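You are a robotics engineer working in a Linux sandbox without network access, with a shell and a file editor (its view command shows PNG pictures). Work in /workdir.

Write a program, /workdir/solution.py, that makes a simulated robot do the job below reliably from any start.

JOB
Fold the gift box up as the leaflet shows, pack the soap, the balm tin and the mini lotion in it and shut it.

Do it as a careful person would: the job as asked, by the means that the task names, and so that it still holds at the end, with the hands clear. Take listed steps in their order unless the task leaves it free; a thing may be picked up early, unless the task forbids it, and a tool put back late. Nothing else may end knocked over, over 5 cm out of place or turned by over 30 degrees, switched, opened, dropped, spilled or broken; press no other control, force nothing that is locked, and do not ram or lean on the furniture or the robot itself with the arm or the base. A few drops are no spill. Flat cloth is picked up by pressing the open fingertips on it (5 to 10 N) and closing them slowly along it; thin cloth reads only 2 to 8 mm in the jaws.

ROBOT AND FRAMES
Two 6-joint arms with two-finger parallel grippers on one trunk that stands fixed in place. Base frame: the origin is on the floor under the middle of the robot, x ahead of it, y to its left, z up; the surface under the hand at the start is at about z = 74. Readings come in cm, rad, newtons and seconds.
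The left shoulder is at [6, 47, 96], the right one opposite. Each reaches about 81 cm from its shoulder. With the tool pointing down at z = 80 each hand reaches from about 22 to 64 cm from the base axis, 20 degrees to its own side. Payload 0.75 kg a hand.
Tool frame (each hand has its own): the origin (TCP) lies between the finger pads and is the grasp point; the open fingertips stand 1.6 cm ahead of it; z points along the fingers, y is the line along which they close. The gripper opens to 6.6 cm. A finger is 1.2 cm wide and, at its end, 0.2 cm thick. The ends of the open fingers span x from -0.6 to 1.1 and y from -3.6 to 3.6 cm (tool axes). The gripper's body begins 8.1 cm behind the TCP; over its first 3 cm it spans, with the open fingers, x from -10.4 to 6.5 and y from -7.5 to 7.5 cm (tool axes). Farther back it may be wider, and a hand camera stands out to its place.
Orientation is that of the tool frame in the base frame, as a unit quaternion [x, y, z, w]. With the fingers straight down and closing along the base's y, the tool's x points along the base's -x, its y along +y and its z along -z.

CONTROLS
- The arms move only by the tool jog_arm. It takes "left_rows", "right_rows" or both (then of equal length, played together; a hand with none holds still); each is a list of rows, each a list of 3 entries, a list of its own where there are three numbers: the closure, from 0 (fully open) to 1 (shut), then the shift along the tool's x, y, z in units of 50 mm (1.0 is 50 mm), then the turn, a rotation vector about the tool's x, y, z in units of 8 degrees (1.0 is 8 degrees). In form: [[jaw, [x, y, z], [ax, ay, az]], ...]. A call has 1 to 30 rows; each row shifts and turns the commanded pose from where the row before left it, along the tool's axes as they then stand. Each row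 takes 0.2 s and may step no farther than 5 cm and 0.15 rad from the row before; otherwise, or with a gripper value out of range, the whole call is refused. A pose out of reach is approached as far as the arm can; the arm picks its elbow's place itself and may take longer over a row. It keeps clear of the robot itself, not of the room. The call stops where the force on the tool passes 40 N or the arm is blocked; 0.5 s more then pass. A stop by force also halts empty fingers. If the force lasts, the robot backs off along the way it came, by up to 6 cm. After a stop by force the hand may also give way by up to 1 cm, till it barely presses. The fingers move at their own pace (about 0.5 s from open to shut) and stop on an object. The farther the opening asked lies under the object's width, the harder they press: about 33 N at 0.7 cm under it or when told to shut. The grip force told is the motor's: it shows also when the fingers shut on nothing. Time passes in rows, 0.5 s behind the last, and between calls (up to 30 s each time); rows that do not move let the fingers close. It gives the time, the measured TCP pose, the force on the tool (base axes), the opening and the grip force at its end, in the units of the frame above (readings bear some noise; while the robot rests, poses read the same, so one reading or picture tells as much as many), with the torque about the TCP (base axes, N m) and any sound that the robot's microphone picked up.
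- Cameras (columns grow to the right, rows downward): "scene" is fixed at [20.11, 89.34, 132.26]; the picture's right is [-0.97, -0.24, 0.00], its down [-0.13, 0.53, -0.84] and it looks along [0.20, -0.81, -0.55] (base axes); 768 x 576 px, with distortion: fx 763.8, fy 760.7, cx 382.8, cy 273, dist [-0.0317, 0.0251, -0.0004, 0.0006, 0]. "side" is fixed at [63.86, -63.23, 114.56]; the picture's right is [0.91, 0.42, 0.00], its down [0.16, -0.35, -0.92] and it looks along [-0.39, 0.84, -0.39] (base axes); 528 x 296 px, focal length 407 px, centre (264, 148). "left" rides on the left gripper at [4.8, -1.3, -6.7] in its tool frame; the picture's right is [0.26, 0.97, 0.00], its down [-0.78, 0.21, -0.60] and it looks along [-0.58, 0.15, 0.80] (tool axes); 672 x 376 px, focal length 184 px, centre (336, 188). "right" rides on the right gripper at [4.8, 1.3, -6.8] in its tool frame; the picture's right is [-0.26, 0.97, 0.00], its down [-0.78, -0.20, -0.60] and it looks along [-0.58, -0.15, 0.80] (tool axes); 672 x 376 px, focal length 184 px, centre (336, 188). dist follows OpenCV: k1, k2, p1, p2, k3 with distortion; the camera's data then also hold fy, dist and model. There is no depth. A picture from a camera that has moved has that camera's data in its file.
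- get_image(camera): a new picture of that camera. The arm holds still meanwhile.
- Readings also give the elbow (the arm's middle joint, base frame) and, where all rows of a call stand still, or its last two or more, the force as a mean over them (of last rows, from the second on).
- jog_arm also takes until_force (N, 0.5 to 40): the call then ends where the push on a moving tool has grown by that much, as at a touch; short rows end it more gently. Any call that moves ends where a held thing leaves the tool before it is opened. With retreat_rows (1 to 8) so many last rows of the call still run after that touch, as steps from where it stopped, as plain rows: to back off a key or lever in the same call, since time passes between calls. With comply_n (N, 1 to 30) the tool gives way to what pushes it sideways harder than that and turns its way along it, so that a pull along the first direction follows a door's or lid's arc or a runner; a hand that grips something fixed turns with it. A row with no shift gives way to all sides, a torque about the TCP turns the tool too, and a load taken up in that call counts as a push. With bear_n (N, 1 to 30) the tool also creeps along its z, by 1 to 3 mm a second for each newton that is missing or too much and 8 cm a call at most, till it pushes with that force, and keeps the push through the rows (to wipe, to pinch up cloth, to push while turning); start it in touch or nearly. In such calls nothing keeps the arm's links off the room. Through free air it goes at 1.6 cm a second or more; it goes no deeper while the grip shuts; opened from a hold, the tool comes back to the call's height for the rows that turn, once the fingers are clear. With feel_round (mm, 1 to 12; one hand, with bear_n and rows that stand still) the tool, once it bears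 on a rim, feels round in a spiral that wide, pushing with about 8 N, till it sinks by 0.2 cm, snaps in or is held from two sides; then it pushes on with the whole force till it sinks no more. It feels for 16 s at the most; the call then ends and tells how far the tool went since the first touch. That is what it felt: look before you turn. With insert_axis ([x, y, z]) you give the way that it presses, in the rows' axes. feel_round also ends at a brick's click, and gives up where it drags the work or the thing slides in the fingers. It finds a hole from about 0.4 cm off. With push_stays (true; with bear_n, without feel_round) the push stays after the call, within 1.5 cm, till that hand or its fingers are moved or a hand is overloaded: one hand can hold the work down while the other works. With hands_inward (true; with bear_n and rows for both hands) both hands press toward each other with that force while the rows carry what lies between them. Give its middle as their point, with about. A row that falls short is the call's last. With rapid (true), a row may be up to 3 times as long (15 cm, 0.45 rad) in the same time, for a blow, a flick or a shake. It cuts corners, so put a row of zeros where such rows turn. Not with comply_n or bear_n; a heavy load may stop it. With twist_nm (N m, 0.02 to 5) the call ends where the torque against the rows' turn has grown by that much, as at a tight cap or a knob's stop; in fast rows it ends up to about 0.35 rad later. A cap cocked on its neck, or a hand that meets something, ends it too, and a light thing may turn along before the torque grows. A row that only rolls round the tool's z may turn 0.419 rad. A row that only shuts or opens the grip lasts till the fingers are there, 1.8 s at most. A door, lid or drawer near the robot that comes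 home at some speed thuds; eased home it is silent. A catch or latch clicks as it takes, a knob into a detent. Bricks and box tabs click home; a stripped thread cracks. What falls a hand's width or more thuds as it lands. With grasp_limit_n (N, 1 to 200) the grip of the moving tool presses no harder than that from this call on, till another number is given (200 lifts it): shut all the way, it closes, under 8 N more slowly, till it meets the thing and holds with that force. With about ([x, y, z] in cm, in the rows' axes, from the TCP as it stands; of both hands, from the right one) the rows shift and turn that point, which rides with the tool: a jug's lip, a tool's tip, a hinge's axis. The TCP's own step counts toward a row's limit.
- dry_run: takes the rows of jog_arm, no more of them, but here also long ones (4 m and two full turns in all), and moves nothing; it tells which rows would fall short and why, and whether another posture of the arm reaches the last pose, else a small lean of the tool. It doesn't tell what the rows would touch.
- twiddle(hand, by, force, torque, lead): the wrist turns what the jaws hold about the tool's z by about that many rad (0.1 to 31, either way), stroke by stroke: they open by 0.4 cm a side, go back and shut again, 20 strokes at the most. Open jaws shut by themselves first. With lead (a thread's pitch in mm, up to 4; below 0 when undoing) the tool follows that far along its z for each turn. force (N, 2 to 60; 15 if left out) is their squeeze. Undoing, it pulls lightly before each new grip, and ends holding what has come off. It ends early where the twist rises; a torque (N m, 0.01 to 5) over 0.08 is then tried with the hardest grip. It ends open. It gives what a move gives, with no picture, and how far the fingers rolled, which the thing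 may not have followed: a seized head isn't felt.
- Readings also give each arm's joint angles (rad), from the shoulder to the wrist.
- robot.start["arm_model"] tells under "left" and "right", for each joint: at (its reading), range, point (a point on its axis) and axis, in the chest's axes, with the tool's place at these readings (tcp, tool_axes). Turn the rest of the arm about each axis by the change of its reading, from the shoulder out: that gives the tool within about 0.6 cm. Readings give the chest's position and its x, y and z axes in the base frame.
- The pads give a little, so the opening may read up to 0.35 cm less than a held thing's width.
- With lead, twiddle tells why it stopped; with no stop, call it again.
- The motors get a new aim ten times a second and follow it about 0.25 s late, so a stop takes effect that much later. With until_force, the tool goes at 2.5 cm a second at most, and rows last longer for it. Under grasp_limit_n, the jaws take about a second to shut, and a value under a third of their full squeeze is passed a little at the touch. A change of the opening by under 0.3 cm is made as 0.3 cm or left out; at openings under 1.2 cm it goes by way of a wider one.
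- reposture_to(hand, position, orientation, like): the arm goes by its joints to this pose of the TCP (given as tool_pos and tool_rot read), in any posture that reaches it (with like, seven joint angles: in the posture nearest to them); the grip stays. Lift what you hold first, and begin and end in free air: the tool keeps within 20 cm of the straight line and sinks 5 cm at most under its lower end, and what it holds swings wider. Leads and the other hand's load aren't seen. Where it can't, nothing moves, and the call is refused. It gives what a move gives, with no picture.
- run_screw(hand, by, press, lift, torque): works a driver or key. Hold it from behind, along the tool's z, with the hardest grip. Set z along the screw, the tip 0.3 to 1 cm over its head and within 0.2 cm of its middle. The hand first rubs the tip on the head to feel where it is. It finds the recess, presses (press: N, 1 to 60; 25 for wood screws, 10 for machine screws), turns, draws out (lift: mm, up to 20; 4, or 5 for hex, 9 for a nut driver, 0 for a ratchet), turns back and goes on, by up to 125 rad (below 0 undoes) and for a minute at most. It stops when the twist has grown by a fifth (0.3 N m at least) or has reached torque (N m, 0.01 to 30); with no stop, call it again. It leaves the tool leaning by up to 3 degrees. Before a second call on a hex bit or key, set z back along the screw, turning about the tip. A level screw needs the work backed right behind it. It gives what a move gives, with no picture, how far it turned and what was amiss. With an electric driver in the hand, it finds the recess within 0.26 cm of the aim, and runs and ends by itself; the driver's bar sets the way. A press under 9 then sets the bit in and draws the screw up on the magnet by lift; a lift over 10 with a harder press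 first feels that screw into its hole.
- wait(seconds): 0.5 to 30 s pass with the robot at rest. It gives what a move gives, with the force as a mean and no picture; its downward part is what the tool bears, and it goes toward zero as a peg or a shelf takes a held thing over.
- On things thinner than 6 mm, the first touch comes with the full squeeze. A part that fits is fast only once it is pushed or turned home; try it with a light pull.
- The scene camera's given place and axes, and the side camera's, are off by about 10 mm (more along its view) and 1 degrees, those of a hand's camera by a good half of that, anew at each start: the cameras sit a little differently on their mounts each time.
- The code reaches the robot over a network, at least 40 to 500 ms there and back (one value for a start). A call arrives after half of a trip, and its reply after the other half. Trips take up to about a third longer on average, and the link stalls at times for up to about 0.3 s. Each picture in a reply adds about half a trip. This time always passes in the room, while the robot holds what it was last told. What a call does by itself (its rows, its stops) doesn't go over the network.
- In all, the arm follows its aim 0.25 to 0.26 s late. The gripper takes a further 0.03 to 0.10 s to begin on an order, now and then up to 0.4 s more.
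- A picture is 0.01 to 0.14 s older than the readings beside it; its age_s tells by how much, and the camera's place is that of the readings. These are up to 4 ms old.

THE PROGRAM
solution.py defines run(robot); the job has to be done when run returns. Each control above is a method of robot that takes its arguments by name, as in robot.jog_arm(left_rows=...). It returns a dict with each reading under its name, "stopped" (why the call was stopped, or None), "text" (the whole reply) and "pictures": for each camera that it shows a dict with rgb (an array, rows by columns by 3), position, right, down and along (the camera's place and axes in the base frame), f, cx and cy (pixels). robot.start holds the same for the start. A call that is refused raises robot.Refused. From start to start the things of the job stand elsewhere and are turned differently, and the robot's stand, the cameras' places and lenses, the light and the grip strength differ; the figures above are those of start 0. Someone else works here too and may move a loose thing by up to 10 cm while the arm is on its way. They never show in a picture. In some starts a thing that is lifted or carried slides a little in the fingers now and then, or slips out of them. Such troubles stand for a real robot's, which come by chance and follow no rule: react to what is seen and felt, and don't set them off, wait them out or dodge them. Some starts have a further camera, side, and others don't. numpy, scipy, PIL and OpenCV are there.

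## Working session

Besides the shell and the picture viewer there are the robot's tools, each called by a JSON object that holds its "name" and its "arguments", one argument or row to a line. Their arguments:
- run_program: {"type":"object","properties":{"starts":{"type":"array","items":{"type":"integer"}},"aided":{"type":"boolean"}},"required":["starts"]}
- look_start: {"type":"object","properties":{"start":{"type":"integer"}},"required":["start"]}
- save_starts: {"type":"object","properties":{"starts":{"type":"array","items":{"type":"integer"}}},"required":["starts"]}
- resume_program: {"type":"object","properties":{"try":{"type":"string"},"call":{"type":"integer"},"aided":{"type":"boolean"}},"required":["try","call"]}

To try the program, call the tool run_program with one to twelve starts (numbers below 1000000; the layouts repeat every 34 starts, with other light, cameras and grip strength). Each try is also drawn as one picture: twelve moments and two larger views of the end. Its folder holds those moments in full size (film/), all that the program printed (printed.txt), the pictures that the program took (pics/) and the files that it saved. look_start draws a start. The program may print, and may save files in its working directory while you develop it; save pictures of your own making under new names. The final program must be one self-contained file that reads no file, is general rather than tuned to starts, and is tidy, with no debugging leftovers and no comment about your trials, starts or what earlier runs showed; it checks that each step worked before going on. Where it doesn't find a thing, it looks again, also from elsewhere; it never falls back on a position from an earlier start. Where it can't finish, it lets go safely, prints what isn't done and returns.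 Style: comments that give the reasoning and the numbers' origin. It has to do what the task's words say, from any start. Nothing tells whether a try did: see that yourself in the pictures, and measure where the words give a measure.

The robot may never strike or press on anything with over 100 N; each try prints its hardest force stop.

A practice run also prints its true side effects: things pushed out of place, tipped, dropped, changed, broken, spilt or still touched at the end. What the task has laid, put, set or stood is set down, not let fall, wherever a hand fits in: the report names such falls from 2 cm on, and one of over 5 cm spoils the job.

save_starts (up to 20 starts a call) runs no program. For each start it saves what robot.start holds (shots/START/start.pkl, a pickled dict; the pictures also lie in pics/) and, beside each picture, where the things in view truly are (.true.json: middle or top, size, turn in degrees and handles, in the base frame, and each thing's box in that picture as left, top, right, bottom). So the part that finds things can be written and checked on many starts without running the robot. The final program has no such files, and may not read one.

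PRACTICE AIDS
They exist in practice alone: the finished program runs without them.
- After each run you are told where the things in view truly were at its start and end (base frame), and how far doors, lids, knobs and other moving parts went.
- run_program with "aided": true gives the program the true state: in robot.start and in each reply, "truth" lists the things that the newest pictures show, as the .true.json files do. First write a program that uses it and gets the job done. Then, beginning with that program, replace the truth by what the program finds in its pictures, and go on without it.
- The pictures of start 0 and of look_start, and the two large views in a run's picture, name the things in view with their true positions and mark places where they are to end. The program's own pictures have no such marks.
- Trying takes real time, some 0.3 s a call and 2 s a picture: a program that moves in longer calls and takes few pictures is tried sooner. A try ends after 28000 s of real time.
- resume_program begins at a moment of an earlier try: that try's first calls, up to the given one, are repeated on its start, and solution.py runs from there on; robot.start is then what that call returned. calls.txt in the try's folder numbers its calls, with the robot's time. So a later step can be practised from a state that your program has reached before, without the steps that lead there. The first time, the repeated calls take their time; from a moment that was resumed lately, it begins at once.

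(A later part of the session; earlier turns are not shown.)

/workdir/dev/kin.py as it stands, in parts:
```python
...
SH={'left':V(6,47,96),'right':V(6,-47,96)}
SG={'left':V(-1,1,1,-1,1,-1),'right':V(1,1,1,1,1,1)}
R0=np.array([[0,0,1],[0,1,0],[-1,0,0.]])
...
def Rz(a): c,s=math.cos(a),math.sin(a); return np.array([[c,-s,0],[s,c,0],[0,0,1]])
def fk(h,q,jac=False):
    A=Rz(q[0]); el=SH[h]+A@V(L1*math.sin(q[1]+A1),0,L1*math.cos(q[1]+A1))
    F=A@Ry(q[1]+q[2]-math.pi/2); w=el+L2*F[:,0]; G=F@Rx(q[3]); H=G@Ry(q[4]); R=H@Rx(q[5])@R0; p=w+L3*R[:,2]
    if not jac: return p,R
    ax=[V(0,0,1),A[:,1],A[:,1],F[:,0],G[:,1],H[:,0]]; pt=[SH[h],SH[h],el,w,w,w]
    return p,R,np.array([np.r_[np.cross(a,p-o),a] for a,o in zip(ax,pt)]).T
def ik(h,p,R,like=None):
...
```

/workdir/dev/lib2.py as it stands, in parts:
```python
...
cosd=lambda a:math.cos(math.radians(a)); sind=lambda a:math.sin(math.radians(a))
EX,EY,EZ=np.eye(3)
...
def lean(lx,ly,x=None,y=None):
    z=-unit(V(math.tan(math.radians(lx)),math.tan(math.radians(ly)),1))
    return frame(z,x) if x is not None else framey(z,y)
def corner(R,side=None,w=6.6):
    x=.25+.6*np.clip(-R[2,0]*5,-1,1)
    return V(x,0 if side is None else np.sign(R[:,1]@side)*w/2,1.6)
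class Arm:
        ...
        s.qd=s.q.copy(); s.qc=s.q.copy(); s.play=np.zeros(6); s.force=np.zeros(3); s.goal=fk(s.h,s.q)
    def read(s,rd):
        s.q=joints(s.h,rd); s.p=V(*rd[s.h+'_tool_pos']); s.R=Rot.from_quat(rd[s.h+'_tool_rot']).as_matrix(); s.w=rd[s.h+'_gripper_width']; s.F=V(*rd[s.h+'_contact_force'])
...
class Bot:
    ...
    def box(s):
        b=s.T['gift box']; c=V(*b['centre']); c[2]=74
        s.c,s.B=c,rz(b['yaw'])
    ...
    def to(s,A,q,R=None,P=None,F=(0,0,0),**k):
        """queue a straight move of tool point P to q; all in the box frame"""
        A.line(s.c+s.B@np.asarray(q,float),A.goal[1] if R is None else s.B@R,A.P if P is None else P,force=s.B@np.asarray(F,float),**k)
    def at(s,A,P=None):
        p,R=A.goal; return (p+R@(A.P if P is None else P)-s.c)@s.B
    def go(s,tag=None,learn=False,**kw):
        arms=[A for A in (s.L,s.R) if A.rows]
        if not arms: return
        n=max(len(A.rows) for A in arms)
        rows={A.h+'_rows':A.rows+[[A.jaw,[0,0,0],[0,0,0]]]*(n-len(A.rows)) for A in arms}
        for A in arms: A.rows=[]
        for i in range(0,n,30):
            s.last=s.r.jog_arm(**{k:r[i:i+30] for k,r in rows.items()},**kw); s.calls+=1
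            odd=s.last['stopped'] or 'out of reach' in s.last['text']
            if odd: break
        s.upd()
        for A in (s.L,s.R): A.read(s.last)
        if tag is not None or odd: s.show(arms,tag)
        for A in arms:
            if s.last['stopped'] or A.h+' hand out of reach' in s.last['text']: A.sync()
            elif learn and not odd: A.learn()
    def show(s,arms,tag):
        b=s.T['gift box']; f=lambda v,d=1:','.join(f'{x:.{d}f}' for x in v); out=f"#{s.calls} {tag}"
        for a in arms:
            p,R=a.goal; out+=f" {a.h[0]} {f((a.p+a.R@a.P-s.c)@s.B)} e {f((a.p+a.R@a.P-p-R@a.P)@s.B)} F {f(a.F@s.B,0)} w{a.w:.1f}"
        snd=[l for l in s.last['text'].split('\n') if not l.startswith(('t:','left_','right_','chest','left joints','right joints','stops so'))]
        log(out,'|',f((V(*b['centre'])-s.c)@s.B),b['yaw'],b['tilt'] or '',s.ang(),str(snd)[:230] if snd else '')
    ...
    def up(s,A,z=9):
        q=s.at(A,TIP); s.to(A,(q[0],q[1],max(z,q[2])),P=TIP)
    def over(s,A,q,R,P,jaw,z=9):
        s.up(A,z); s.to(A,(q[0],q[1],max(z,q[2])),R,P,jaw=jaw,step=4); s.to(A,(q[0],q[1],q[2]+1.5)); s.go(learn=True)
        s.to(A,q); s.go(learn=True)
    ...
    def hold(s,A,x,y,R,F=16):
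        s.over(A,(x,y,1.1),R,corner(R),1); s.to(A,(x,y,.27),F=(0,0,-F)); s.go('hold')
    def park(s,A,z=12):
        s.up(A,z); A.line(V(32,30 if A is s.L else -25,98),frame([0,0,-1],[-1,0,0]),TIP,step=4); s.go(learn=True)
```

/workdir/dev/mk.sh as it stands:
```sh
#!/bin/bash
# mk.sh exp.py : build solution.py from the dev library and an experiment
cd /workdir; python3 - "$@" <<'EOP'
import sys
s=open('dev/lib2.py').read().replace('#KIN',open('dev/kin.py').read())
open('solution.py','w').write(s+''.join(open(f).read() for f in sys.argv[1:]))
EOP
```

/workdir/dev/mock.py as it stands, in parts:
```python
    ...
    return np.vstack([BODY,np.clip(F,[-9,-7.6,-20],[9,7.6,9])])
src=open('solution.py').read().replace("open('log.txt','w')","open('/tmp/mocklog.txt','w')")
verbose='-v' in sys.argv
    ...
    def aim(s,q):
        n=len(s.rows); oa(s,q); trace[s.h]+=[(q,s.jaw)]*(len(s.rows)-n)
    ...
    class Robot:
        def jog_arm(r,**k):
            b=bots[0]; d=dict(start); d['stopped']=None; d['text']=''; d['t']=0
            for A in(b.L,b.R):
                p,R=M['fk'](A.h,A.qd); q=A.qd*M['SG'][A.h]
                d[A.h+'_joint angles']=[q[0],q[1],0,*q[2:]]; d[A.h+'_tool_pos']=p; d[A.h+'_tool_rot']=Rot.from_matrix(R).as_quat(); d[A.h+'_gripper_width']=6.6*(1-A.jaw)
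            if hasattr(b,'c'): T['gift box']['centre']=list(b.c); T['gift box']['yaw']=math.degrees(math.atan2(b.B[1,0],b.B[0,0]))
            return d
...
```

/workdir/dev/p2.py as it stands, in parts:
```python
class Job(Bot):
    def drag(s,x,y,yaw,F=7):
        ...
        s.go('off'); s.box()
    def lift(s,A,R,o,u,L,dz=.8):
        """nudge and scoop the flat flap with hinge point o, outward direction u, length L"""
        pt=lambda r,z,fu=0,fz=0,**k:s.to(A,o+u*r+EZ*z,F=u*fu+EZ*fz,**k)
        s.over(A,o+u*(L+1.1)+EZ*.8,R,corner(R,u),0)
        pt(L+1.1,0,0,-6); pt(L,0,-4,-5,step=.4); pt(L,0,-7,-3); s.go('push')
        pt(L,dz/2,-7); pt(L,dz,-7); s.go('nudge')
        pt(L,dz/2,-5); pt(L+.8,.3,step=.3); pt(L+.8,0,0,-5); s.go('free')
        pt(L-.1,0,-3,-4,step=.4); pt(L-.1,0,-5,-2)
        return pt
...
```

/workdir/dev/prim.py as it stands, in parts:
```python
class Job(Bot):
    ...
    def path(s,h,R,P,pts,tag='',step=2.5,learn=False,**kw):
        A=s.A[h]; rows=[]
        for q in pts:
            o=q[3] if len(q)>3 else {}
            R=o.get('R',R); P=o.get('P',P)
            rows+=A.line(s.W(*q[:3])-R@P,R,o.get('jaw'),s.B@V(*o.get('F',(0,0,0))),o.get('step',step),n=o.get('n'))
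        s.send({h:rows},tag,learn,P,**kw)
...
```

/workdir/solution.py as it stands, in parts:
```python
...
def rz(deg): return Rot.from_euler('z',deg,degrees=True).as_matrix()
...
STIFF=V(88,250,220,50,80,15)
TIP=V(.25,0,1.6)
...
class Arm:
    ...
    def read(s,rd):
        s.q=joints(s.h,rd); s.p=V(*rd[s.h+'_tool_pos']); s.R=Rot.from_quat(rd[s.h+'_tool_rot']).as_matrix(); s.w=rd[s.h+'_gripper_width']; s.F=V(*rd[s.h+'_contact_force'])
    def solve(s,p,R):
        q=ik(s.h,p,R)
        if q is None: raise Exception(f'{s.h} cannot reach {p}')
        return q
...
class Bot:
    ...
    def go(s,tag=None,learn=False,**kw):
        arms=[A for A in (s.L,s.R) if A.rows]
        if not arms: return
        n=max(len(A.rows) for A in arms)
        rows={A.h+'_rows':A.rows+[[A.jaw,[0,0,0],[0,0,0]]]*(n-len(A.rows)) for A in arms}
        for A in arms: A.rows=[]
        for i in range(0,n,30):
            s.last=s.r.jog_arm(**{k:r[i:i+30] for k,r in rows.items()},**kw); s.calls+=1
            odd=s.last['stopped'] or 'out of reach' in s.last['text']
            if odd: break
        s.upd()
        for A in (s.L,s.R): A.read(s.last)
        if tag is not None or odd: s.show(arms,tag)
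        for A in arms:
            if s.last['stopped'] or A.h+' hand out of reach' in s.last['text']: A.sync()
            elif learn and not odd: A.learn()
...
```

```bash
cd /workdir
cat > dev/sim.py <<'E'
"""My own stand-in for the robot and the card, built from measured numbers. usage: Sim(start).  """
import sys,os,math,pickle,numpy as np,mujoco,cv2
from scipy.spatial.transform import Rotation as Rot
V=lambda *a:np.array(a,float)
exec(open('/workdir/dev/kin.py').read())
HALF=V(.0028,.013,.007,.0045,.003,.0055); STIFF=V(88,250,220,50,80,15)
def sag(q): return V(0,-.023-.028*(math.sin(q[1]+A1)-.6),-.0065,0,-.003,0)
T=.135
def mir(p): return p+[(-x,y) for x,y in p[::-1]]
PAN={'base':(None,None,None,0,mir([(8.65,-6.9),(8.65,6.9)]))}
for n,g in(('right',1),('left',-1)):
    m=lambda p:[(g*x,y) for x,y in p]
    PAN[n+' side']=('base',(g*8.65,0),(0,-g),13.1,m([(8.65,-6.57),(13.45,-6.57),(13.45,6.57),(8.65,6.57)]))
    PAN[n+' front ear']=(n+' side',(g*11,-6.57),(-1,0),4.4,m([(8.9,-6.57),(13.25,-6.57),(13.2,-10.7),(12.3,-12.4),(8.9,-12.4)]))
    PAN[n+' back ear']=(n+' side',(g*11,6.57),(1,0),4.4,m([(8.9,6.57),(13.25,6.57),(13.1,10),(12,11.95),(8.9,11.95)]))
PAN['front wall']=('base',(0,-6.9),(-1,0),17,mir([(8.6,-6.9),(8.6,-11.72)]))
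PAN['wall top']=('front wall',(0,-11.72),(-1,0),17,mir([(8.4,-11.72),(8.4,-12.4)]))
PAN['inner wall']=('wall top',(0,-12.4),(-1,0),16.6,mir([(8.3,-12.4),(8.0,-16.9)]))
PAN['back wall']=('base',(0,6.9),(1,0),17,mir([(8.5,6.9),(8.5,11.71)]))
PAN['lid']=('back wall',(0,11.71),(1,0),16.3,mir([(8.17,11.71),(8.17,24.5)]))
for n,g in(('right',1),('left',-1)):
    PAN[n+' lid wing']=('lid',(g*8.17,18),(0,-g),11.7,[(g*x,y) for x,y in[(8.17,12.2),(9.4,12.8),(10.2,13.6),(11.1,14.9),(11.8,16.4),(11.8,22.3),(8.17,23.9)]])
PAN['lid flap']=('lid',(0,24.5),(1,0),14.8,mir([(7.4,24.5),(6.3,28.4)]))
S=lambda v:' '.join(f'{x:.6f}' for x in np.ravel(v))
ITEMS={'soap':(7.5,4.8,2.2),'balm tin':(4.9,4.9,2.0),'mini lotion':(3.8,10.1,2.2)}
def xml(mu=(1.0,.45)):
    meshes=[]
    def mesh(n,P): meshes.append(f'<mesh name="{n}" vertex="{S(np.array(P)/100)}"/>')
    def body(n):
        par,o,ax,ln,poly=PAN[n]; mesh(n,[(x,y,z) for x,y in poly for z in(-T,T)])
        j='<freejoint name="base"/>' if par is None else f'<joint name="{n}" pos="{S(V(*o,0)/100)}" axis="{ax[0]} {ax[1]} 0" stiffness="{.0155*ln}" damping="{.0155*ln*.02}" frictionloss="{.0155*ln*.07}" armature="2e-5" solreffriction=".004 1" solimpfriction=".99 .999 .001"/>'
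        return f'<body name="{n}">{j}<geom name="{n}" type="mesh" mesh="{n}" density="200" friction="{mu[1]}"/>'+''.join(body(k) for k in PAN if PAN[k][0]==n)+'</body>'
    for g in(-1,1): mesh(f'f{g}',[(.25+sx*(.6+.315*h),g*y,1.6-h) for h in(0,7.3) for sx in(-1,1) for y in(.105*h,.2+.424*h)])
    def arm(h):
        J=lambda i,ax:f'<joint name="{h}{i}" axis="{ax}" frictionloss="{HALF[i]*STIFF[i]}" damping="{STIFF[i]*.08}" armature="{STIFF[i]*.001}" solreffriction=".004 1" solimpfriction=".99 .999 .001"/><inertial pos="0 0 0" mass=".2" diaginertia=".001 .001 .001"/>'
        bx=lambda n,x0,x1,y,h0,h1:f'<geom name="{h} {n}" type="box" pos="{(x0+x1)/200} 0 {(1.6-(h0+h1)/2)/100}" size="{(x1-x0)/200} {y/100} {(h1-h0)/200}" mass=".01"/>'
        fing=''.join(f'<body gravcomp="1"><joint name="{h}f{g}" type="slide" axis="0 {g} 0" damping="150" armature="1" range="0 .033"/><geom name="{h} finger{g}" type="mesh" mesh="f{g}" mass=".02" friction="{mu[0]}"/></body>' for g in(-1,1))
        q=Rot.from_matrix(R0).as_quat()
        return (f'<body gravcomp="1" pos="{S(SH[h]/100)}">{J(0,"0 0 1")}<body gravcomp="1">{J(1,"0 1 0")}<body gravcomp="1" pos=".06 0 .3" euler="0 -90 0">{J(2,"0 1 0")}<body gravcomp="1" pos=".3 0 0">{J(3,"1 0 0")}<body gravcomp="1">{J(4,"0 1 0")}<body gravcomp="1">{J(5,"1 0 0")}'
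          f'<body gravcomp="1" name="{h} tool" pos="{L3/100} 0 0" quat="{q[3]} {S(q[:3])}">{bx("rail",-3,3.5,7.6,9.7,13)}{bx("cam",4.8,6.5,2.2,8.2,10.5)}{bx("block",-11,-6,2.2,11.2,16)}{fing}'+'</body>'*7)
    items=''.join(f'<body name="{n}"><freejoint name="{n}"/><geom name="{n}" mass=".06" friction=".5" '+(f'type="cylinder" size="{d[0]/200} {d[2]/200}"' if 'tin' in n else f'type="box" size="{S(V(*d)/200)}"')+'/></body>' for n,d in ITEMS.items())
    w=body('base')+arm('left')+arm('right')+items
    act=''.join(f'<position name="{h}{i}" joint="{h}{i}" kp="{STIFF[i]}"/>' for h in('left','right') for i in range(6))+''.join(f'<position joint="{h}f{g}" kp="9400" forcerange="-33 33"/>' for h in('left','right') for g in(-1,1))
    eq=''.join(f'<joint joint1="{h}f1" joint2="{h}f-1" solref=".004 1"/>' for h in('left','right'))
    return f'<mujoco><option timestep=".002" integrator="implicitfast" cone="elliptic" impratio="10"><flag multiccd="enable"/></option><default><geom solref=".004 1" solimp=".99 .999 .001"/></default><asset>{"".join(meshes)}</asset><worldbody><geom name="table" type="plane" pos="0 0 .74" size="2 2 1" friction="{mu[1]}"/>{w}</worldbody><actuator>{act}</actuator><equality>{eq}</equality></mujoco>'
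class Sim:
    def __init__(s,pose=(40,21,-5),folds={},err=0,seed=0,mu=(1.0,.45),items=None):
        s.m=m=mujoco.MjModel.from_xml_string(xml(mu)); s.d=d=mujoco.MjData(m); rng=np.random.default_rng(seed)
        d.qpos[:7]=[pose[0]/100,pose[1]/100,.74+T/100,math.cos(math.radians(pose[2]/2)),0,0,math.sin(math.radians(pose[2]/2))]
        s.H=[n for n in PAN if n!='base']; s.hi=np.array([m.joint(n).qposadr[0] for n in s.H])
        for n,v in folds.items():
            now,mx=v if isinstance(v,tuple) else (.55*v-5.5,v); i=m.joint(n).qposadr[0]; d.qpos[i]=math.radians(now); m.qpos_spring[i]=math.radians(max(0,.55*mx-10))
        for k,n in enumerate(ITEMS):
            x,y,a=items[n] if items else (41+9*k,-20,100 if k<2 else 10); i=m.joint(n).qposadr[0]; d.qpos[i:i+7]=[x/100,y/100,.7428+ITEMS[n][2]/200,math.cos(math.radians(a/2)),0,0,math.sin(math.radians(a/2))]
        s.A={}
        for k,h in enumerate(('left','right')):
            q=ik(h,V(35,25 if k==0 else -15,99),np.diag([-1.,1,-1])); i=m.joint(h+'0').qposadr[0]; d.qpos[i:i+6]=q; d.qpos[i+6:i+8]=.033
            s.A[h]=dict(i=i,k=k,qc=q+sag(q),aim=q+sag(q),jaw=0.,off=rng.normal(0,err,3))
            m.body_pos[m.joint(h+'0').bodyid[0]]+=s.A[h]['off']/100
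        s.latched=False; s.film=[]; s.hits={}; s.run(.4); s.start=s.reply(); s.rec=False
    def run(s,t,goal=None):
        m,d=s.m,s.d; n=int(round(t/.02)); a0={h:A['qc'].copy() for h,A in s.A.items()}
        for i in range(1,n+1):
            for h,A in s.A.items():
                if goal and h in goal: A['qc']=a0[h]+(goal[h]-a0[h])*i/n
                A['aim']+=(A['qc']-A['aim'])*.15; d.ctrl[6*A['k']:6*A['k']+6]=A['aim']-sag(d.qpos[A['i']:A['i']+6]); d.ctrl[12+2*A['k']:14+2*A['k']]=.033*(1-A['jaw'])-(.004 if A['jaw']>=1 else 0)
            mujoco.mj_step(m,d,10); m.qpos_spring[s.hi]=np.maximum(m.qpos_spring[s.hi],.55*d.qpos[s.hi]-math.radians(10))
            if not s.latched and d.qpos[m.joint('front wall').qposadr[0]]>1.3:
                b=d.body('inner wall'); p=(b.xpos+b.xmat.reshape(3,3)@V(0,-.169,0)-d.body('base').xpos)@d.body('base').xmat.reshape(3,3)*100
                if p[1]<-6.0 and p[2]<.6: s.latch()
    def latch(s):
        s.latched=True
        for n in('front wall','wall top','inner wall'):
            j=s.m.joint(n); j.stiffness[:]=6; j.damping[:]=.05; s.m.qpos_spring[j.qposadr[0]]=math.pi/2
    def reply(s,text=''):
        d=s.d; r={'t':round(d.time,1),'stopped':None,'text':text+('click' if s.latched and not getattr(s,'told',0) else '')}; s.told=s.latched
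        for h,A in s.A.items():
            q=d.qpos[A['i']:A['i']+6].copy(); p,R,J=fk(h,q,True); u=q*SG[h]; J[:3]/=100
            r.update({h+'_joint angles':[u[0],u[1],0,*u[2:]],h+'_tool_pos':p,h+'_tool_rot':Rot.from_matrix(R).as_quat(),h+'_gripper_width':100*d.qpos[A['i']+6:A['i']+8].sum(),h+'_contact_force':-np.linalg.solve(J.T,d.actuator_force[6*A['k']:6*A['k']+6])[:3]})
        def pose(n,name):
            b=d.body(n); R=b.xmat.reshape(3,3); return dict(name=name,centre=list(b.xpos*100),yaw=round(math.degrees(math.atan2(R[1,0],R[0,0])),1),tilt=round(math.degrees(math.acos(min(1,R[2,2])))))
        r['truth']=[pose('base','gift box')]+[pose(n,n) for n in ITEMS]+[dict(name='gift box '+n,now=math.degrees(d.qpos[i])) for n,i in zip(s.H,s.hi)]
        return r
    def contacts(s):
        out={}; f=np.zeros(6)
        for i,c in enumerate(s.d.contact):
            a,b=s.m.geom(c.geom1).name,s.m.geom(c.geom2).name; mujoco.mj_contactForce(s.m,s.d,i,f); out[a+'/'+b]=out.get(a+'/'+b,0)+f[0]
        return ' '.join(f'{k}:{v:.0f}' for k,v in out.items() if v>.9 and not(k.startswith('table/') and k[6:] in PAN))
    def jog_arm(s,left_rows=None,right_rows=None,**kw):
        rows={h:r for h,r in(('left',left_rows),('right',right_rows)) if r}
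        for i in range(len(next(iter(rows.values())))):
            goal={}
            for h,r in rows.items():
                A=s.A[h]; p,R=fk(h,A['qc']); A['jaw']=r[i][0]; q=ik(h,p+R@V(*r[i][1])*5,R@Rot.from_rotvec(V(*r[i][2])*math.radians(8)).as_matrix(),A['qc'])
                if q is None: return s.reply(h+' hand out of reach')
                goal[h]=q
            s.run(.2,goal)
        s.run(.7); return s.reply()
    def wait(s,seconds): s.run(seconds); return s.reply()
    def get_image(s,camera): return dict(pictures={camera:None},truth=s.reply()['truth'])
    def draw(s,az,el,label='',size=(400,330),scale=13,at=(0,0,5)):
        m,d=s.m,s.d; b=d.body('base'); B=b.xmat.reshape(3,3); yaw=math.atan2(B[1,0],B[0,0]); B=Rz(yaw); a,e=math.radians(az),math.radians(el)
        fw=-V(math.cos(e)*math.cos(a),math.cos(e)*math.sin(a),math.sin(e)); rt=V(-math.sin(a),math.cos(a),0); M=np.column_stack([rt,np.cross(fw,rt),fw]); im=np.full((size[1],size[0],3),255,np.uint8); L=[]
        px=lambda P:(((P-V(b.xpos[0],b.xpos[1],.74))*100@B-at)@M)
        for g in range(1,m.ngeom):
            if m.geom_type[g]==7: k=m.geom_dataid[g]; P=m.mesh_vert[m.mesh_vertadr[k]:m.mesh_vertadr[k]+m.mesh_vertnum[k]]
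            else: z=m.geom_size[g] if m.geom_type[g]==6 else m.geom_size[g][[0,0,1]]; P=np.array([[x,y,w] for x in(-1,1) for y in(-1,1) for w in(-1,1)])*z
            Q=px(d.geom_xpos[g]+P@d.geom_xmat[g].reshape(3,3).T); n=m.geom(g).name
            L.append((Q[:,2].mean(),Q,((60,60,220) if 'ear' not in n and 'wing' not in n else (0,150,255)) if n in PAN else (0,160,0) if n in ITEMS else (200,120,40) if n.startswith('left') else (110,110,110)))
        for _,Q,c in sorted(L,key=lambda t:-t[0]):
            h=cv2.convexHull(((Q[:,:2]*scale+V(*size)/2)*8).astype(np.int32)); o=im.copy(); cv2.fillConvexPoly(o,h,c,cv2.LINE_AA,3); im=cv2.addWeighted(im,.65,o,.35,0); cv2.polylines(im,[h],True,c,1,cv2.LINE_AA,3)
        cv2.putText(im,label,(3,14),0,.5,(0,0,0),1); return im
def play(sim,src=None,shots=(),view=((0,0),),cols=4,quiet=False,**dk):
    M={}; exec((src or open('/workdir/solution.py').read()).replace("open('log.txt','w')","open('/tmp/simlog.txt','w')"),M); ims=[]; old=M['Bot'].show
    def show(b,arms,tag):
        old(b,arms,tag); c=sim.contacts()
        if c: M['log']('      ',c.replace('left ','l').replace('right ','r').replace('finger','F'))
        if shots=='all' or tag in shots: ims.extend(sim.draw(*v,f'#{b.calls} {tag}',**dk) for v in view)
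    M['Bot'].show=show
    try: res=M['run'](sim)
    except Exception as e:
        import traceback; res=None; M['log']('EXC',e,[f.name+':'+str(f.lineno) for f in traceback.extract_tb(e.__traceback__)][1:4])
    if not quiet: print(open('/tmp/simlog.txt').read(),end='')
    if ims:
        ims+=[ims[0]*0+255]*(-len(ims)%cols); cv2.imwrite('/workdir/pics/s.png',np.vstack([np.hstack(ims[i:i+cols]) for i in range(0,len(ims),cols)]))
    return res
E
cat > /tmp/t.py <<'E'
import sys,time; sys.path.insert(0,'/workdir/dev')
from sim import *
t=time.time(); play(Sim((36.6,10.9,-13))); print(time.time()-t)
E
python3 /tmp/t.py | cut -c1-150 | head -50
```

```text
#5 press l -0.3,12.1,0.3 e -0.3,0.1,0.0 F -3,0,18 w-0.0 r -6.1,-14.8,0.3 e -0.1,-0.3,-0.0 F -0,-4,16 w-0.0 | 0.0,0.0,0.1 -13.0   ['']
       inner wall/rF-1:7 inner wall/rF1:7 back wall/lF-1:6 lid/lF-1:6 lid/lF1:6 lF-1/lF1:33 rF-1/rF1:33
#6 drag l -0.1,11.7,0.3 e -0.1,-0.3,-0.0 F 12,-6,-1 w-0.0 r -6.2,-14.8,0.5 e -0.2,-0.3,0.2 F -11,-26,20 w-0.0 | 0.5,-1.0,0.1 -8.5   ['']
       inner wall/rF-1:6 inner wall/rF1:6 lid/lF-1:2 lid/lF1:4 lF-1/lF1:33 rF-1/rF1:33
#7 off l -0.2,12.0,2.2 e -0.2,-0.0,-0.1 F 2,-1,-9 w-0.0 r -6.0,-14.6,2.2 e -0.0,-0.1,-0.1 F -1,-0,-7 w-0.0 | 0.5,-1.0,0.1 -8.4   ['']
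       lF-1/lF1:33 rF-1/rF1:33
#11 hold r -1.1,-5.2,0.3 e -0.1,-0.2,0.0 F -13,-32,29 w-0.0 | 0.0,0.0,0.1 -8.4   ['']
       base/rF1:20 lF-1/lF1:33 rF-1/rF1:34
#14 push l 13.5,1.1,0.0 e 0.0,0.1,0.0 F 26,-3,-3 w6.6 | 0.0,0.0,0.1 -8.4   ['']
       table/lF1:4 base/rF1:17 rside/lF1:3 rF-1/rF1:35
#15 nudge l 13.4,1.1,0.7 e -0.1,0.1,-0.1 F 25,-3,-8 w6.6 | -0.0,0.0,0.1 -8.4  rs=8 ['']
       base/rF1:17 rside/lF1:6 rF-1/rF1:35
#16 free l 14.0,0.9,0.0 e -0.2,-0.1,0.0 F -25,5,15 w6.5 | -0.0,0.0,0.1 -8.4  rs=2 ['']
       table/lF1:8 base/rF1:17 rF-1/rF1:35
#17 scoop l 10.9,1.0,4.2 e 0.9,0.0,0.7 F 23,-4,-4 w6.6 | -0.0,0.1,0.1 -8.3  rs=62 ['']
       base/rF1:16 rside/lF1:4 rF-1/rF1:35
#18 over l 7.0,1.0,3.9 e 1.2,0.0,1.2 F 20,-3,2 w3.0 | -0.0,0.1,0.1 -8.3  rs=114 ['']
       base/rF1:18 rside/lF1:6 rF-1/rF1:35
#19 rest l 10.8,1.1,6.1 e 0.2,0.1,0.3 F -5,1,-4 w3.0 | -0.2,0.2,0.1 -7.1  rs=56 ['']
       base/rF1:18 rF-1/rF1:35
#22 push l -13.6,1.2,0.0 e -0.1,0.2,0.0 F -19,7,21 w6.6 | -0.1,0.1,0.1 -7.2  rs=54 ['']
       table/lF-1:13 base/rF1:16 lside/lF-1:5 rF-1/rF1:35
#23 nudge l -13.4,1.2,0.7 e 0.1,0.2,-0.1 F -2,-1,-15 w6.6 | 0.0,0.1,0.1 -7.4  ls=8 rs=54 ['']
       base/rF1:18 lside/lF-1:8 rF-1/rF1:35
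#24 free l -14.1,1.1,0.0 e 0.1,0.1,0.0 F 1,2,24 w6.6 | 0.1,0.1,0.1 -7.5  ls=3 rs=54 ['']
       table/lF-1:12 base/rF1:18 rF-1/rF1:35
#25 scoop l -10.2,1.0,3.3 e -0.1,0.0,-0.2 F -4,0,-7 w6.6 | 0.5,-0.0,0.1 -7.8  ls=11 rs=53 ['']
       base/rF1:18 rF-1/rF1:36
#26 over l -5.8,1.0,2.7 e 0.0,-0.0,0.0 F -11,3,11 w3.0 | 0.5,-0.0,0.1 -7.8  ls=10 rs=53 ['']
       base/rF1:18 rF-1/rF1:36
#27 rest l -10.6,1.0,5.8 e 0.0,-0.0,0.0 F 11,-4,-13 w3.0 | 0.5,-0.0,0.1 -7.8  ls=9 rs=53 ['']
       base/rF1:18 rF-1/rF1:36
#31 hold r -0.1,-14.2,0.3 e -0.1,-0.2,-0.0 F -10,-19,28 w-0.0 | 0.2,-0.8,0.1 -8.1  ls=8 rs=53 ['']
       inner wall/rF-1:10 inner wall/rF1:9 rF-1/rF1:33
#35 ear120 l 5.8,5.0,1.8 e 0.0,0.3,-0.0 F -16,6,8 w-0.0 | 0.2,-0.8,0.1 -8.1  ls=8 rbe=113 rs=57 ['']
       rback ear/lF-1:2 inner wall/rF-1:9 inner wall/rF1:9 lF-1/lF1:34 rF-1/rF1:33
#36 press l 7.7,3.1,1.4 e -0.4,0.2,-0.4 F -18,6,6 w-0.0 | 0.3,-0.8,0.2 -8.6  iw=1 ls=8 rbe=149 rs=40 wt=-1 ['']
       rback ear/lF-1:3 inner wall/rF-1:8 inner wall/rF1:8 lF-1/lF1:35 rF-1/rF1:33
#37 rest l 4.7,8.6,7.0 e -0.0,-0.0,-0.0 F 0,-1,-9 w-0.0 | 0.3,-0.8,0.1 -8.6  ls=8 rbe=76 rs=53 ['']
       inner wall/rF-1:10 inner wall/rF1:10 lF-1/lF1:33 rF-1/rF1:33
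#40 ear120 l -5.8,4.8,1.8 e -0.0,-0.0,-0.0 F 9,-1,-2 w-0.0 | 0.4,-0.8,0.1 -8.6  ls=8 rbe=74 rs=53 ['']
       inner wall/rF-1:9 inner wall/rF1:9 lF-1/lF1:33 rF-1/rF1:33
#41 press l -7.4,3.0,1.8 e -0.0,-0.0,-0.0 F 13,-3,-9 w-0.0 | 0.4,-0.8,0.1 -8.6  ls=8 rbe=74 rs=53 ['']
       inner wall/rF-1:9 inner wall/rF1:9 lF-1/lF1:33 rF-1/rF1:33
#42 rest l -4.7,8.6,7.0 e -0.0,-0.0,-0.0 F 1,-1,-10 w-0.0 | 0.4,-0.8,0.1 -8.6  ls=8 rbe=74 rs=53 ['']
       inner wall/rF-1:9 inner wall/rF1:9 lF-1/lF1:33 rF-1/rF1:33
#45 ear120 l -5.8,-4.8,1.8 e 0.0,0.0,-0.0 F 12,-8,-7 w-0.0 | 0.4,-0.8,0.1 -8.6  ls=8 rbe=73 rs=53 ['']
       inner wall/rF-1:9 inner wall/rF1:9 lF-1/lF1:33 rF-1/rF1:33
#46 press l -6.7,-3.0,1.8 e 0.0,0.0,-0.0 F 12,-7,-8 w-0.0 | 0.4,-0.8,0.1 -8.6  ls=8 rbe=73 rs=53 ['']
       inner wall/rF-1:7 inner wall/rF1:8 lF-1/lF1:33 rF-1/rF1:33
```

```bash
cd /workdir; python3 - <<'E'
s=open('/workdir/dev/sim.py').read()
s=s.replace("if v>.9 and not(","if v>.9 and k.count('finger')<2 and not(")
open('/workdir/dev/sim.py','w').write(s)
s=open('/workdir/dev/lib2.py').read()
s=s.replace("    def read(s,rd):","    def rebase(s):\n        s.qd=s.q.copy(); s.goal=fk(s.h,s.q)\n    def read(s,rd):")
s=s.replace("    def go(s,","    def now(s,A,P=None): return (A.p+A.R@(A.P if P is None else P)-s.c)@s.B\n    def go(s,")
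s=s.replace(""" F {f(a.F@s.B,0)} w{a.w:.1f}\"""",""" F {f(a.F@s.B,0)}"+(f" w{a.w:.1f}" if .3<a.w<6.4 else '')""")
s=s.replace("if not l.startswith(('t:'","if l and not l.startswith(('t:'")
open('/workdir/dev/lib2.py','w').write(s)
s=open('/workdir/dev/p2.py').read()
s=s[:s.index("    def lift(")]+'''    def slide(s,A,o,u,F):
        """creep along the table against u until the card's edge stops the finger; gives the distance from o"""
        r=(s.now(A)-o)@u
        for i in range(9):
            s.to(A,o+u*(r-.3),F=-u*4-EZ*3,n=1); s.go(); r,was=(s.now(A)-o)@u,r
            if was-r<.12:
                s.to(A,o+u*(r-.1),F=-u*F-EZ*2,n=1); s.go(); r,was=(s.now(A)-o)@u,r
                if was-r<.15: break
        s.show([A],f'slid{i}')
        return r
    def lift(s,A,R,o,u,L,dz=.8):
        """nudge and scoop the flat flap with hinge point o, outward direction u, length L"""
        o=o.copy(); pt=lambda r,z,fu=0,fz=0,**k:s.to(A,o+u*r+EZ*z,F=u*fu+EZ*fz,**k)
        s.over(A,o+u*(L+.9)+EZ*.8,R,corner(R,u),0)
        pt(L+.9,-.1,0,-5); s.go('touch'); o[2]=s.now(A)[2]
        r=s.slide(A,o,u,8); o+=u*(r-L)
        pt(L-.05,dz/2,-8); pt(L-.1,dz,-8); s.go('nudge')
        pt(L,dz,-3); pt(L+.7,dz,step=.4); pt(L+.7,0,0,-4); s.go('free')
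        s.slide(A,o,u,6)
        return pt
    def side(s,sg,y=0):
        L=4.8; R=lean(10*sg,30,x=EY); pt=s.lift(s.L,R,V(sg*8.65,y,0),EX*sg,L)
        def arc(a,r,fr,fn,**k): pt(r*cosd(a),r*sind(a)+.14*(1-cosd(a)),-fr*cosd(a)-fn*sind(a),-fr*sind(a)+fn*cosd(a),**k)
        need=lambda a:.355*(.45*a+14)/3.9
        for a in range(10,51,10): arc(a,L-.2,5,need(a)*.8)
        s.go('scoop')
        for a,r in((58,4.2),(68,3.8)): arc(a,r,0,need(a))
        arc(80,3.8,0,need(80),jaw=.55,P=corner(R,EX*sg,3),n=3)
        for a in range(92,141,12): arc(a,3.8,0,need(a))
        s.go('over')
        for a in range(125,60,-15): arc(a,4,0,max(0,(a-70)/10))
        pt(2,L+1); s.go('rest')
    def ear(s,A,sg,e,R,gap=1.2):
        r=3.8; z=3.4; hx,hy=9.6,6.57; P=V(.25,0,.3)
        s.over(A,(sg*13.5,e*(hy+r),z),R,P,1)
        for a in range(0,121,15): s.to(A,(sg*(hx-r*sind(a)),e*(hy+r*cosd(a)),z))
        s.go('ear120')
        s.to(A,(sg*(hx-2.8),e*(hy-3),z)); s.to(A,(sg*(hx-gap),e*(hy-3.6),z),step=1); s.go('press')
        s.to(A,(sg*(hx-3.6),e*(hy-2.8),z)); s.to(A,(sg*(hx-4.4),e*(hy-.5),z+.5)); s.to(A,(sg*(hx-4.4),e*(hy+1.5),z+2)); s.to(A,(sg*(hx-4.4),e*(hy+1.5),9)); s.go('rest')
'''
open('/workdir/dev/p2.py','w').write(s)
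E
cat > dev/e10.py <<'E'
def run(robot):
    b=Job(robot); b.box(); L,R=b.L,b.R
    b.hold(R,-1,-5,lean(-15,-42,x=-EY),20)
    b.side(1); b.box(); b.side(-1); b.box()
    b.hold(R,0,-14.5,lean(0,-42,x=-EY),20)
    for sg,e,lx,ly in((1,1,-10,20),(-1,1,5,20),(-1,-1,3,15),(1,-1,-15,15)): b.box(); b.ear(L,sg,e,lean(lx,ly,x=-EY))
E
dev/mk.sh dev/p2.py dev/e10.py; cat > /tmp/t.py <<'E'
import sys,time; sys.path.insert(0,'/workdir/dev')
from sim import *
play(Sim((40,21,-5)))
E
python3 /tmp/t.py | sed 's/ F [-0-9,]*//' | cut -c1-150
```

```text
#3 hold r -1.1,-5.1,0.3 e -0.1,-0.1,0.0 | 0.0,0.0,0.1 -5.0   
       base/rF1:24
#6 touch l 14.2,0.1,0.0 e -0.2,0.1,0.1 | 0.0,0.0,0.1 -5.0   
       table/lF1:9 base/rF1:21
#11 slid3 l 13.4,0.0,0.0 e 0.1,0.0,0.0 | -0.0,0.0,0.1 -5.0   
       table/lF1:2 base/rF1:21 rside/lF1:7
#12 nudge l 13.3,0.1,0.8 e 0.0,0.1,-0.0 | -0.0,0.0,0.1 -4.8  rs=9 
       base/rF1:22 rside/lF1:7
#13 free l 13.9,0.0,0.0 e -0.2,0.0,0.0 | -0.0,0.0,0.1 -4.8  rs=3 
       table/lF1:7 base/rF1:21
#17 slid2 l 13.4,0.0,0.0 e 0.1,0.0,0.0 | -0.1,0.0,0.1 -4.8  rs=3 
       table/lF1:2 base/rF1:21 rside/lF1:5
#18 scoop l 11.6,0.0,3.6 e 0.0,0.0,0.0 | -0.1,0.0,0.1 -4.8  rs=52 
       base/rF1:22 rside/lF1:5
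#19 over l 6.1,-0.1,3.3 e 0.4,-0.1,0.6 w3.0 | -0.1,0.0,0.1 -4.8  rbe=-6 rfe=-5 rs=129 
       base/rfront ear:20 base/rback ear:22 base/rF1:23 rside/lF1:10 rfront ear/front wall:5 rback ear/back wall:5
#20 rest l 10.7,-0.0,5.8 e 0.0,-0.0,0.0 w3.0 | -0.1,0.1,0.1 -4.6  rbe=-3 rfe=-3 rs=65 
       base/rF1:21
#23 touch l -14.5,0.2,0.0 e -0.2,0.2,0.1 | 0.0,0.0,0.1 -4.6  rbe=-2 rfe=-2 rs=62 
       table/lF-1:24 base/rF1:22
#35 slid8 l -8.4,0.4,0.5 e 0.4,0.4,0.4 | 0.1,-0.0,0.1 -4.5  rbe=-1 rfe=-1 rs=61 
       base/rF1:35 lblock/rblock:18
#36 nudge l -6.9,0.3,1.3 e 1.4,0.3,0.5 | 0.1,-0.0,0.1 -4.5  rbe=-1 rfe=-1 rs=61 
       base/rF1:22
#37 free l -8.6,-0.2,0.7 e 0.6,-0.2,0.7 | 0.1,-0.0,0.1 -4.5  rbe=-1 rfe=-1 rs=61 
       base/rF1:36 lblock/rblock:15
#46 slid8 l -4.5,-0.3,1.2 e -0.1,-0.3,1.2 | 0.3,-0.1,0.1 -4.4  ls=1 rbe=-1 rfe=-1 rs=61 
       base/rF1:47 lblock/rblock:26
#47 scoop l -5.7,0.4,3.7 e 0.9,0.4,0.1 | 0.3,-0.1,0.1 -4.4  ls=1 rbe=-1 rfe=-1 rs=61 
       base/rF1:19
#48 over l -0.2,0.6,2.5 e 0.6,0.6,-0.2 w3.0 | 0.3,-0.1,0.1 -4.4  rbe=-1 rfe=-1 rs=61 
       base/rF1:22
#49 rest l -5.6,-0.0,5.8 e 0.0,-0.0,0.0 w3.0 | 0.3,-0.1,0.1 -4.4  rs=61 
       base/rF1:22
#52 hold r -0.1,-14.7,0.3 e -0.1,-0.2,-0.0 | -0.8,-1.0,0.1 -5.3  rs=61 
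       inner wall/rF-1:12 inner wall/rF1:11
#56 ear120 l 6.7,5.5,3.4 e 0.4,0.8,0.0 | 0.0,0.1,0.1 -5.3  iw=1 rbe=135 rs=68 wt=-1 
       rback ear/lF-1:3 inner wall/rF-1:10 inner wall/rF1:10
#57 press l 8.3,3.5,3.2 e -0.1,0.5,-0.2 | 0.1,0.1,0.1 -5.5  iw=1 rbe=164 rs=53 wt=-1 
       rback ear/lF-1:2 inner wall/rF-1:11 inner wall/rF1:10
#58 rest l 5.2,8.1,9.0 e -0.0,-0.0,-0.0 | 0.1,0.1,0.1 -5.5  iw=1 rbe=84 rs=60 wt=-1 
       inner wall/rF-1:10 inner wall/rF1:9
#61 ear120 l -6.4,4.7,3.4 e -0.1,0.0,0.0 | 0.0,0.0,0.1 -5.5  iw=1 rbe=83 rs=61 wt=-1 
       inner wall/rF-1:11 inner wall/rF1:10
#62 press l -8.4,3.0,3.4 e 0.0,0.0,-0.0 | 0.0,0.0,0.1 -5.5  iw=1 rbe=83 rs=61 wt=-1 
       inner wall/rF-1:11 inner wall/rF1:11
#63 rest l -5.2,8.1,9.0 e 0.0,0.0,-0.0 | 0.0,0.0,0.1 -5.5  iw=1 rbe=83 rs=61 wt=-1 
       inner wall/rF-1:11 inner wall/rF1:11
#66 ear120 l -6.3,-4.7,3.4 e 0.0,-0.0,-0.0 | 0.0,0.0,0.1 -5.5  iw=1 rbe=82 rs=61 wt=-1 
       inner wall/rF-1:10 inner wall/rF1:11
#67 press l -8.4,-3.0,3.4 e 0.0,-0.0,-0.0 | 0.0,0.0,0.1 -5.5  iw=1 rbe=82 rs=61 wt=-1 
       inner wall/rF-1:11 inner wall/rF1:11
#68 rest l -5.2,-8.1,9.0 e 0.0,-0.0,-0.0 | 0.0,0.0,0.1 -5.5  iw=1 rbe=82 rs=61 wt=-1 
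       inner wall/rF-1:11 inner wall/rF1:11
#71 ear120 l 6.7,-6.2,4.5 e 0.4,-1.5,1.1 | 0.5,-0.3,0.1 -4.9  iw=1 rbe=81 rfe=135 rs=83 wt=-1 
       rfront ear/lF-1:4 inner wall/rF-1:10 inner wall/rF1:10
#72 press l 8.7,-4.1,4.2 e 0.3,-1.1,0.8 | 0.4,-0.3,0.1 -4.8  iw=1 rbe=81 rfe=156 rs=55 wt=-1 
       rfront ear/lF-1:3 inner wall/rF-1:10 inner wall/rF1:10
#73 rest l 5.6,-8.3,9.4 e 0.4,-0.2,0.4 | 0.4,-0.3,0.1 -4.8  iw=1 rbe=81 rfe=79 rs=60 
       inner wall/rF-1:10 inner wall/rF1:10
```

```bash
cd /workdir; cat > dev/e10.py <<'E'
def run(robot):
    b=Job(robot); b.box(); L,R=b.L,b.R
    b.hold(R,-1,-5,lean(-15,-42,x=-EY),20)
    b.side(-1)
E
dev/mk.sh dev/p2.py dev/e10.py; sed -i 's/n=1); s.go(); r,was/n=1); s.go("s"); log(A.play,A.bias*100,(A.qd-A.q)*100); r,was/' solution.py
python3 /tmp/t.py | sed 's/ F [-0-9,]*//' | cut -c1-150 | head -24
```

```text
#3 hold r -1.1,-5.1,0.3 e -0.1,-0.1,0.0 | 0.0,0.0,0.1 -5.0   
       base/rF1:24
#6 touch l -14.5,0.2,0.0 e -0.1,0.2,0.1 | 0.0,0.0,0.1 -5.0   
       table/lF-1:21 base/rF1:21
#7 s l -13.5,0.1,0.2 e 0.7,0.1,0.2 | 0.0,0.0,0.1 -5.0   
       base/rF1:21
[ 1.   -0.51 -1.    1.    0.34 -1.  ] [-0.02  0.01 -0.13 -0.03  0.    0.03] [-1.02  0.43  0.69  0.43  0.32 -0.55]
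#8 s l -13.4,-0.0,0.0 e -0.2,-0.0,0.0 | 0.0,0.0,0.1 -5.0   
       base/rF1:21 lside/lF-1:7
[ 1.    1.   -1.    1.    0.78 -1.  ] [-0.02  0.01 -0.13 -0.03  0.    0.03] [ 0.22  0.2  -0.39 -0.39 -0.29 -0.07]
#9 s l -13.4,-0.0,0.0 e -0.1,-0.0,0.0 | 0.0,0.0,0.1 -5.0   
       base/rF1:20 lside/lF-1:9
[-0.15  0.27  0.99 -1.    0.68  1.  ] [-0.02  0.01 -0.13 -0.03  0.    0.03] [ 0.02  0.03 -0.12 -0.26 -0.31 -0.4 ]
#9 slid1 l -13.4,-0.0,0.0 e -0.1,-0.0,0.0 | 0.0,0.0,0.1 -5.0   
       base/rF1:20 lside/lF-1:9
#10 nudge l -13.3,0.0,0.8 e 0.0,0.0,-0.0 | 0.1,0.0,0.1 -5.1  ls=9 
       base/rF1:20 lside/lF-1:9
#11 free l -13.9,0.0,0.0 e 0.2,0.0,-0.0 | 0.1,0.0,0.1 -5.2  ls=3 
       table/lF-1:8 base/rF1:21
#12 s l -13.4,0.1,0.0 e 0.3,0.1,-0.0 | 0.1,0.0,0.1 -5.2  ls=2 
       table/lF-1:8 base/rF1:21 lside/lF-1:2
[ 1.  1. -1.  1.  1. -1.] [-0.02  0.01 -0.13 -0.03  0.    0.03] [-0.62 -0.14  0.36 -0.17  0.02 -0.15]
#13 s l -13.4,0.1,0.0 e -0.3,0.1,-0.0 | 0.1,0.0,0.1 -5.2  ls=2 
       table/lF-1:9 base/rF1:21
```

```bash
cd /workdir; python3 - <<'E'
s=open('/workdir/dev/p2.py').read()
s=s[:s.index("    def slide(")]+'''    def butt(s,A,R,o,u,L,F=8,gap=.7):
        """set the fingertip on the table and swing the arm about its shoulder till it butts the card's edge"""
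        d=(s.c+s.B@(o+u*L)-SH[A.h])@s.B; d[2]=0; v=np.cross(EZ,d)/np.linalg.norm(d); k=-v@u
        q=o+u*L-v*gap/k
        s.over(A,q+EZ*.7,R,corner(R,u),0,z=3 if np.linalg.norm(s.at(A)-q)<5 else 9)
        s.to(A,q-EZ*.1,F=-EZ*4); s.go()
        A.rebase(); A.play[:]=0; A.force=-EZ*2.; q0=A.qd.copy(); way=((s.now(A)-o)@u-L+.45)/k/np.linalg.norm(d)
        for i in range(1,5): A.aim(q0+V(way*i/4,0,0,0,0,0))
        s.go('swing')
        A.rebase(); A.play[:]=0; A.force=s.B@(-u*F-EZ*2); A.aim(A.qd); s.go('butt')
        A.rebase(); return s.now(A)-u*L
    def lift(s,A,R,o,u,L,need,top=40):
        for i in range(5):
            h=s.butt(A,R,o,u,L)
            def arc(a,r,fr,fn,**k): s.to(A,h+u*r*cosd(a)+EZ*(r*sind(a)+.14*(1-cosd(a))),F=u*(-fr*cosd(a)-fn*sind(a))+EZ*(-fr*sind(a)+fn*cosd(a)),**k)
            for a in np.linspace(0,top,5)[1:]: arc(a,L-.05,7,need(a)/L,n=1)
            s.go('lift')
            if np.linalg.norm(s.now(A)-h)>L-.45: return arc
            s.to(A,h+u*(L+1.5)+EZ*3.5); s.go(); s.box()
    def side(s,sg,y=0):
        L=4.8; R=lean(10*sg,30,x=EY); need=lambda a:.355*(.45*a+14)
        arc=s.lift(s.L,R,V(sg*8.65,y,0),EX*sg,L,need)
        for a,r in((50,4.5),(60,4.1),(70,3.8)): arc(a,r,3*(a<55),need(a)/4.5)
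        arc(80,3.8,0,need(80)/4,jaw=.55,P=corner(R,EX*sg,3),n=3)
        for a in range(92,141,12): arc(a,3.8,0,need(a)/3.9)
        s.go('over')
        for a in range(125,60,-15): arc(a,4,0,max(0,(a-70)/10))
        arc(68,6.2,0,0); s.go('rest')
'''+s[s.index("    def ear("):]
open('/workdir/dev/p2.py','w').write(s)
E
cat > dev/e10.py <<'E'
def run(robot):
    b=Job(robot); b.box(); L,R=b.L,b.R
    if 'pictures' in robot.start: b.drag(40,21,-5); b.up(L,12); b.go()
    b.hold(R,-1,-5,lean(-15,-42,x=-EY),20)
    b.side(1); b.box(); b.side(-1,1); b.box()
    b.hold(R,0,-14.5,lean(0,-42,x=-EY),20)
    for sg,e,lx,ly in((1,1,-10,20),(-1,1,5,20),(-1,-1,3,15),(1,-1,-15,15)): b.box(); b.ear(L,sg,e,lean(lx,ly,x=-EY))
    b.park(L); b.park(R)
E
dev/mk.sh dev/p2.py dev/e10.py;  python3 /tmp/t.py | sed 's/ F [-0-9,]*//' | cut -c1-150 | head -26; python3 dev/mock.py 33
```

```text
#3 hold r -1.1,-5.1,0.3 e -0.1,-0.1,0.0 | 0.0,0.0,0.1 -5.0   
       base/rF1:24
#7 swing l 14.0,1.6,0.0 e 1.0,2.2,0.0 | 0.0,0.0,0.1 -5.0   
       table/lF1:9 base/rF1:21
#8 butt l 13.9,1.6,0.0 e -0.1,-0.0,0.0 | 0.0,0.0,0.1 -5.0   
       table/lF1:6 base/rF1:21
#9 lift l 12.5,1.5,2.9 e -0.2,-0.1,-0.2 | 0.0,0.0,0.1 -5.0  rs=37 
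       base/rF1:22 rside/lF1:6
#10 over l 6.0,1.4,4.2 e -0.1,-0.2,1.4 w2.9 | -0.0,0.0,0.1 -5.0  rs=124 
       base/rfront ear:3 base/rback ear:3 base/rF1:20 rside/lF1:17 rfront ear/front wall:2 rback ear/back wall:3
#11 rest l 11.5,1.6,5.9 e 0.0,-0.0,0.0 w3.0 | -0.0,0.0,0.1 -5.0  rs=62 
       base/rF1:21
#15 swing l -13.4,1.3,0.1 e -0.4,-0.5,0.0 | 0.0,0.0,0.1 -5.0  rs=59 
       base/rF1:21 lside/lF-1:5
#16 butt l -13.4,1.3,0.1 e 0.0,0.0,-0.0 | 0.0,0.0,0.1 -5.0  rs=59 
       base/rF1:21 lside/lF-1:6
#17 lift l -12.4,1.3,3.1 e -0.1,0.0,-0.0 | 0.0,0.0,0.1 -5.1  ls=39 rs=59 
       base/rF1:21 lside/lF-1:8
#18 over l -5.2,1.8,2.6 e 0.5,0.5,-0.2 w3.0 | 0.1,-0.0,0.1 -5.2  ls=18 rs=59 
       base/rF1:21
#19 rest l -10.9,1.3,5.9 e 0.0,-0.0,0.0 w3.0 | 0.1,-0.0,0.1 -5.2  ls=17 rs=59 
       base/rF1:21
#22 hold r -0.0,-14.7,0.3 e -0.0,-0.2,-0.0 | -0.4,-1.1,0.1 -5.6  iw=1 ls=16 rs=58 wt=-1 
       inner wall/rF-1:11 inner wall/rF1:10
#26 ear120 l 6.7,5.5,3.4 e 0.4,0.8,0.0 | 0.0,0.1,0.1 -5.6  ls=15 rbe=134 rs=66 wt=-1 
       rback ear/lF-1:3 inner wall/rF-1:10 inner wall/rF1:10
33 13 None {'lleaf': 1.6}
33 14 swing {'lleaf': 1.8}
33 21 None {'lq35': 2.0}
33 22 swing {'lq35': 2.0}
33 23 butt {'lq35': 2.0}
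33 25 over {'gg': 1.7}
33 42 None {'lplat': 1.9}
33 45 rest {'gg': 1.1}
33 46 None {'gg': 0.5}
33 50 rest {'gg': 0.8}
33 51 None {'gg': 1.9}
```

```bash
cd /workdir; cat > /tmp/c.py <<'E'
exec(open('/workdir/solution.py').read().replace("open('log.txt','w')","open('/tmp/x','w')"))
def C(h,q,R,c=(40,21),yaw=-5):
    B=rz(yaw); p=V(*c,74)+B@V(*q); R=B@R; j=ik(h,p-R@TIP,R); J=fk(h,j,True)[2]; J=J[:3]+np.cross(J[3:].T,R@TIP).T; J=B.T@J
    print(h,q,'q',np.degrees(j).round(0),'C mm/N',(J/STIFF@J.T/10).round(2).tolist(),'band mm',(np.abs(J)@HALF*10).round(1))
C('left',(13.5,0,0),lean(10,30,x=EY)); C('left',(-13.5,0,0),lean(-10,30,x=EY)); C('left',(-13.5,0,0),lean(-10,0,x=EY))
for l in(15,30,45): C('right',(0,-17,0),lean(0,-l,x=-EX))
C('left',(0,28.4,0),lean(0,30,x=-EX),(40,12))
E
python3 /tmp/c.py
```

```text
left (13.5, 0, 0) q [-18.  57.  63. -34.  67.  90.] C mm/N [[1.83, 1.08, 0.76], [1.08, 3.44, -0.52], [0.76, -0.52, 1.63]] band mm [6.4 3.4 9.3]
left (-13.5, 0, 0) q [ -38.   21.  146. -120.   23.  178.] C mm/N [[1.6, 0.09, 0.5], [0.09, 1.39, -0.57], [0.5, -0.57, 0.63]] band mm [6.3 4.6 5.5]
left (-13.5, 0, 0) q [-56.  21. 132.  21.  22.  20.] C mm/N [[1.28, -0.16, 0.43], [-0.16, 1.86, -0.51], [0.43, -0.51, 0.53]] band mm [5.2 6.2 5.4]
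right (0, -17, 0) q [55. 57. 57.  9. 53. 55.] C mm/N [[4.04, -1.41, 0.5], [-1.41, 1.96, 1.02], [0.5, 1.02, 1.97]] band mm [ 5.1  6.2 10.4]
right (0, -17, 0) q [52. 51. 75. 31. 32. 33.] C mm/N [[4.0, -1.21, 0.66], [-1.21, 1.72, 1.06], [0.66, 1.06, 2.04]] band mm [ 5.3  6.  10.6]
right (0, -17, 0) q [ 49.  50.  86.  79.  25. -15.] C mm/N [[4.11, -1.39, 0.56], [-1.39, 1.51, 0.97], [0.56, 0.97, 2.03]] band mm [ 5.5  5.6 10.5]
left (0, 28.4, 0) q [  6.  33. 114. -42.  48.  44.] C mm/N [[1.59, 0.37, 0.56], [0.37, 2.0, -0.13], [0.56, -0.13, 0.73]] band mm [6.9 3.  6.1]
```

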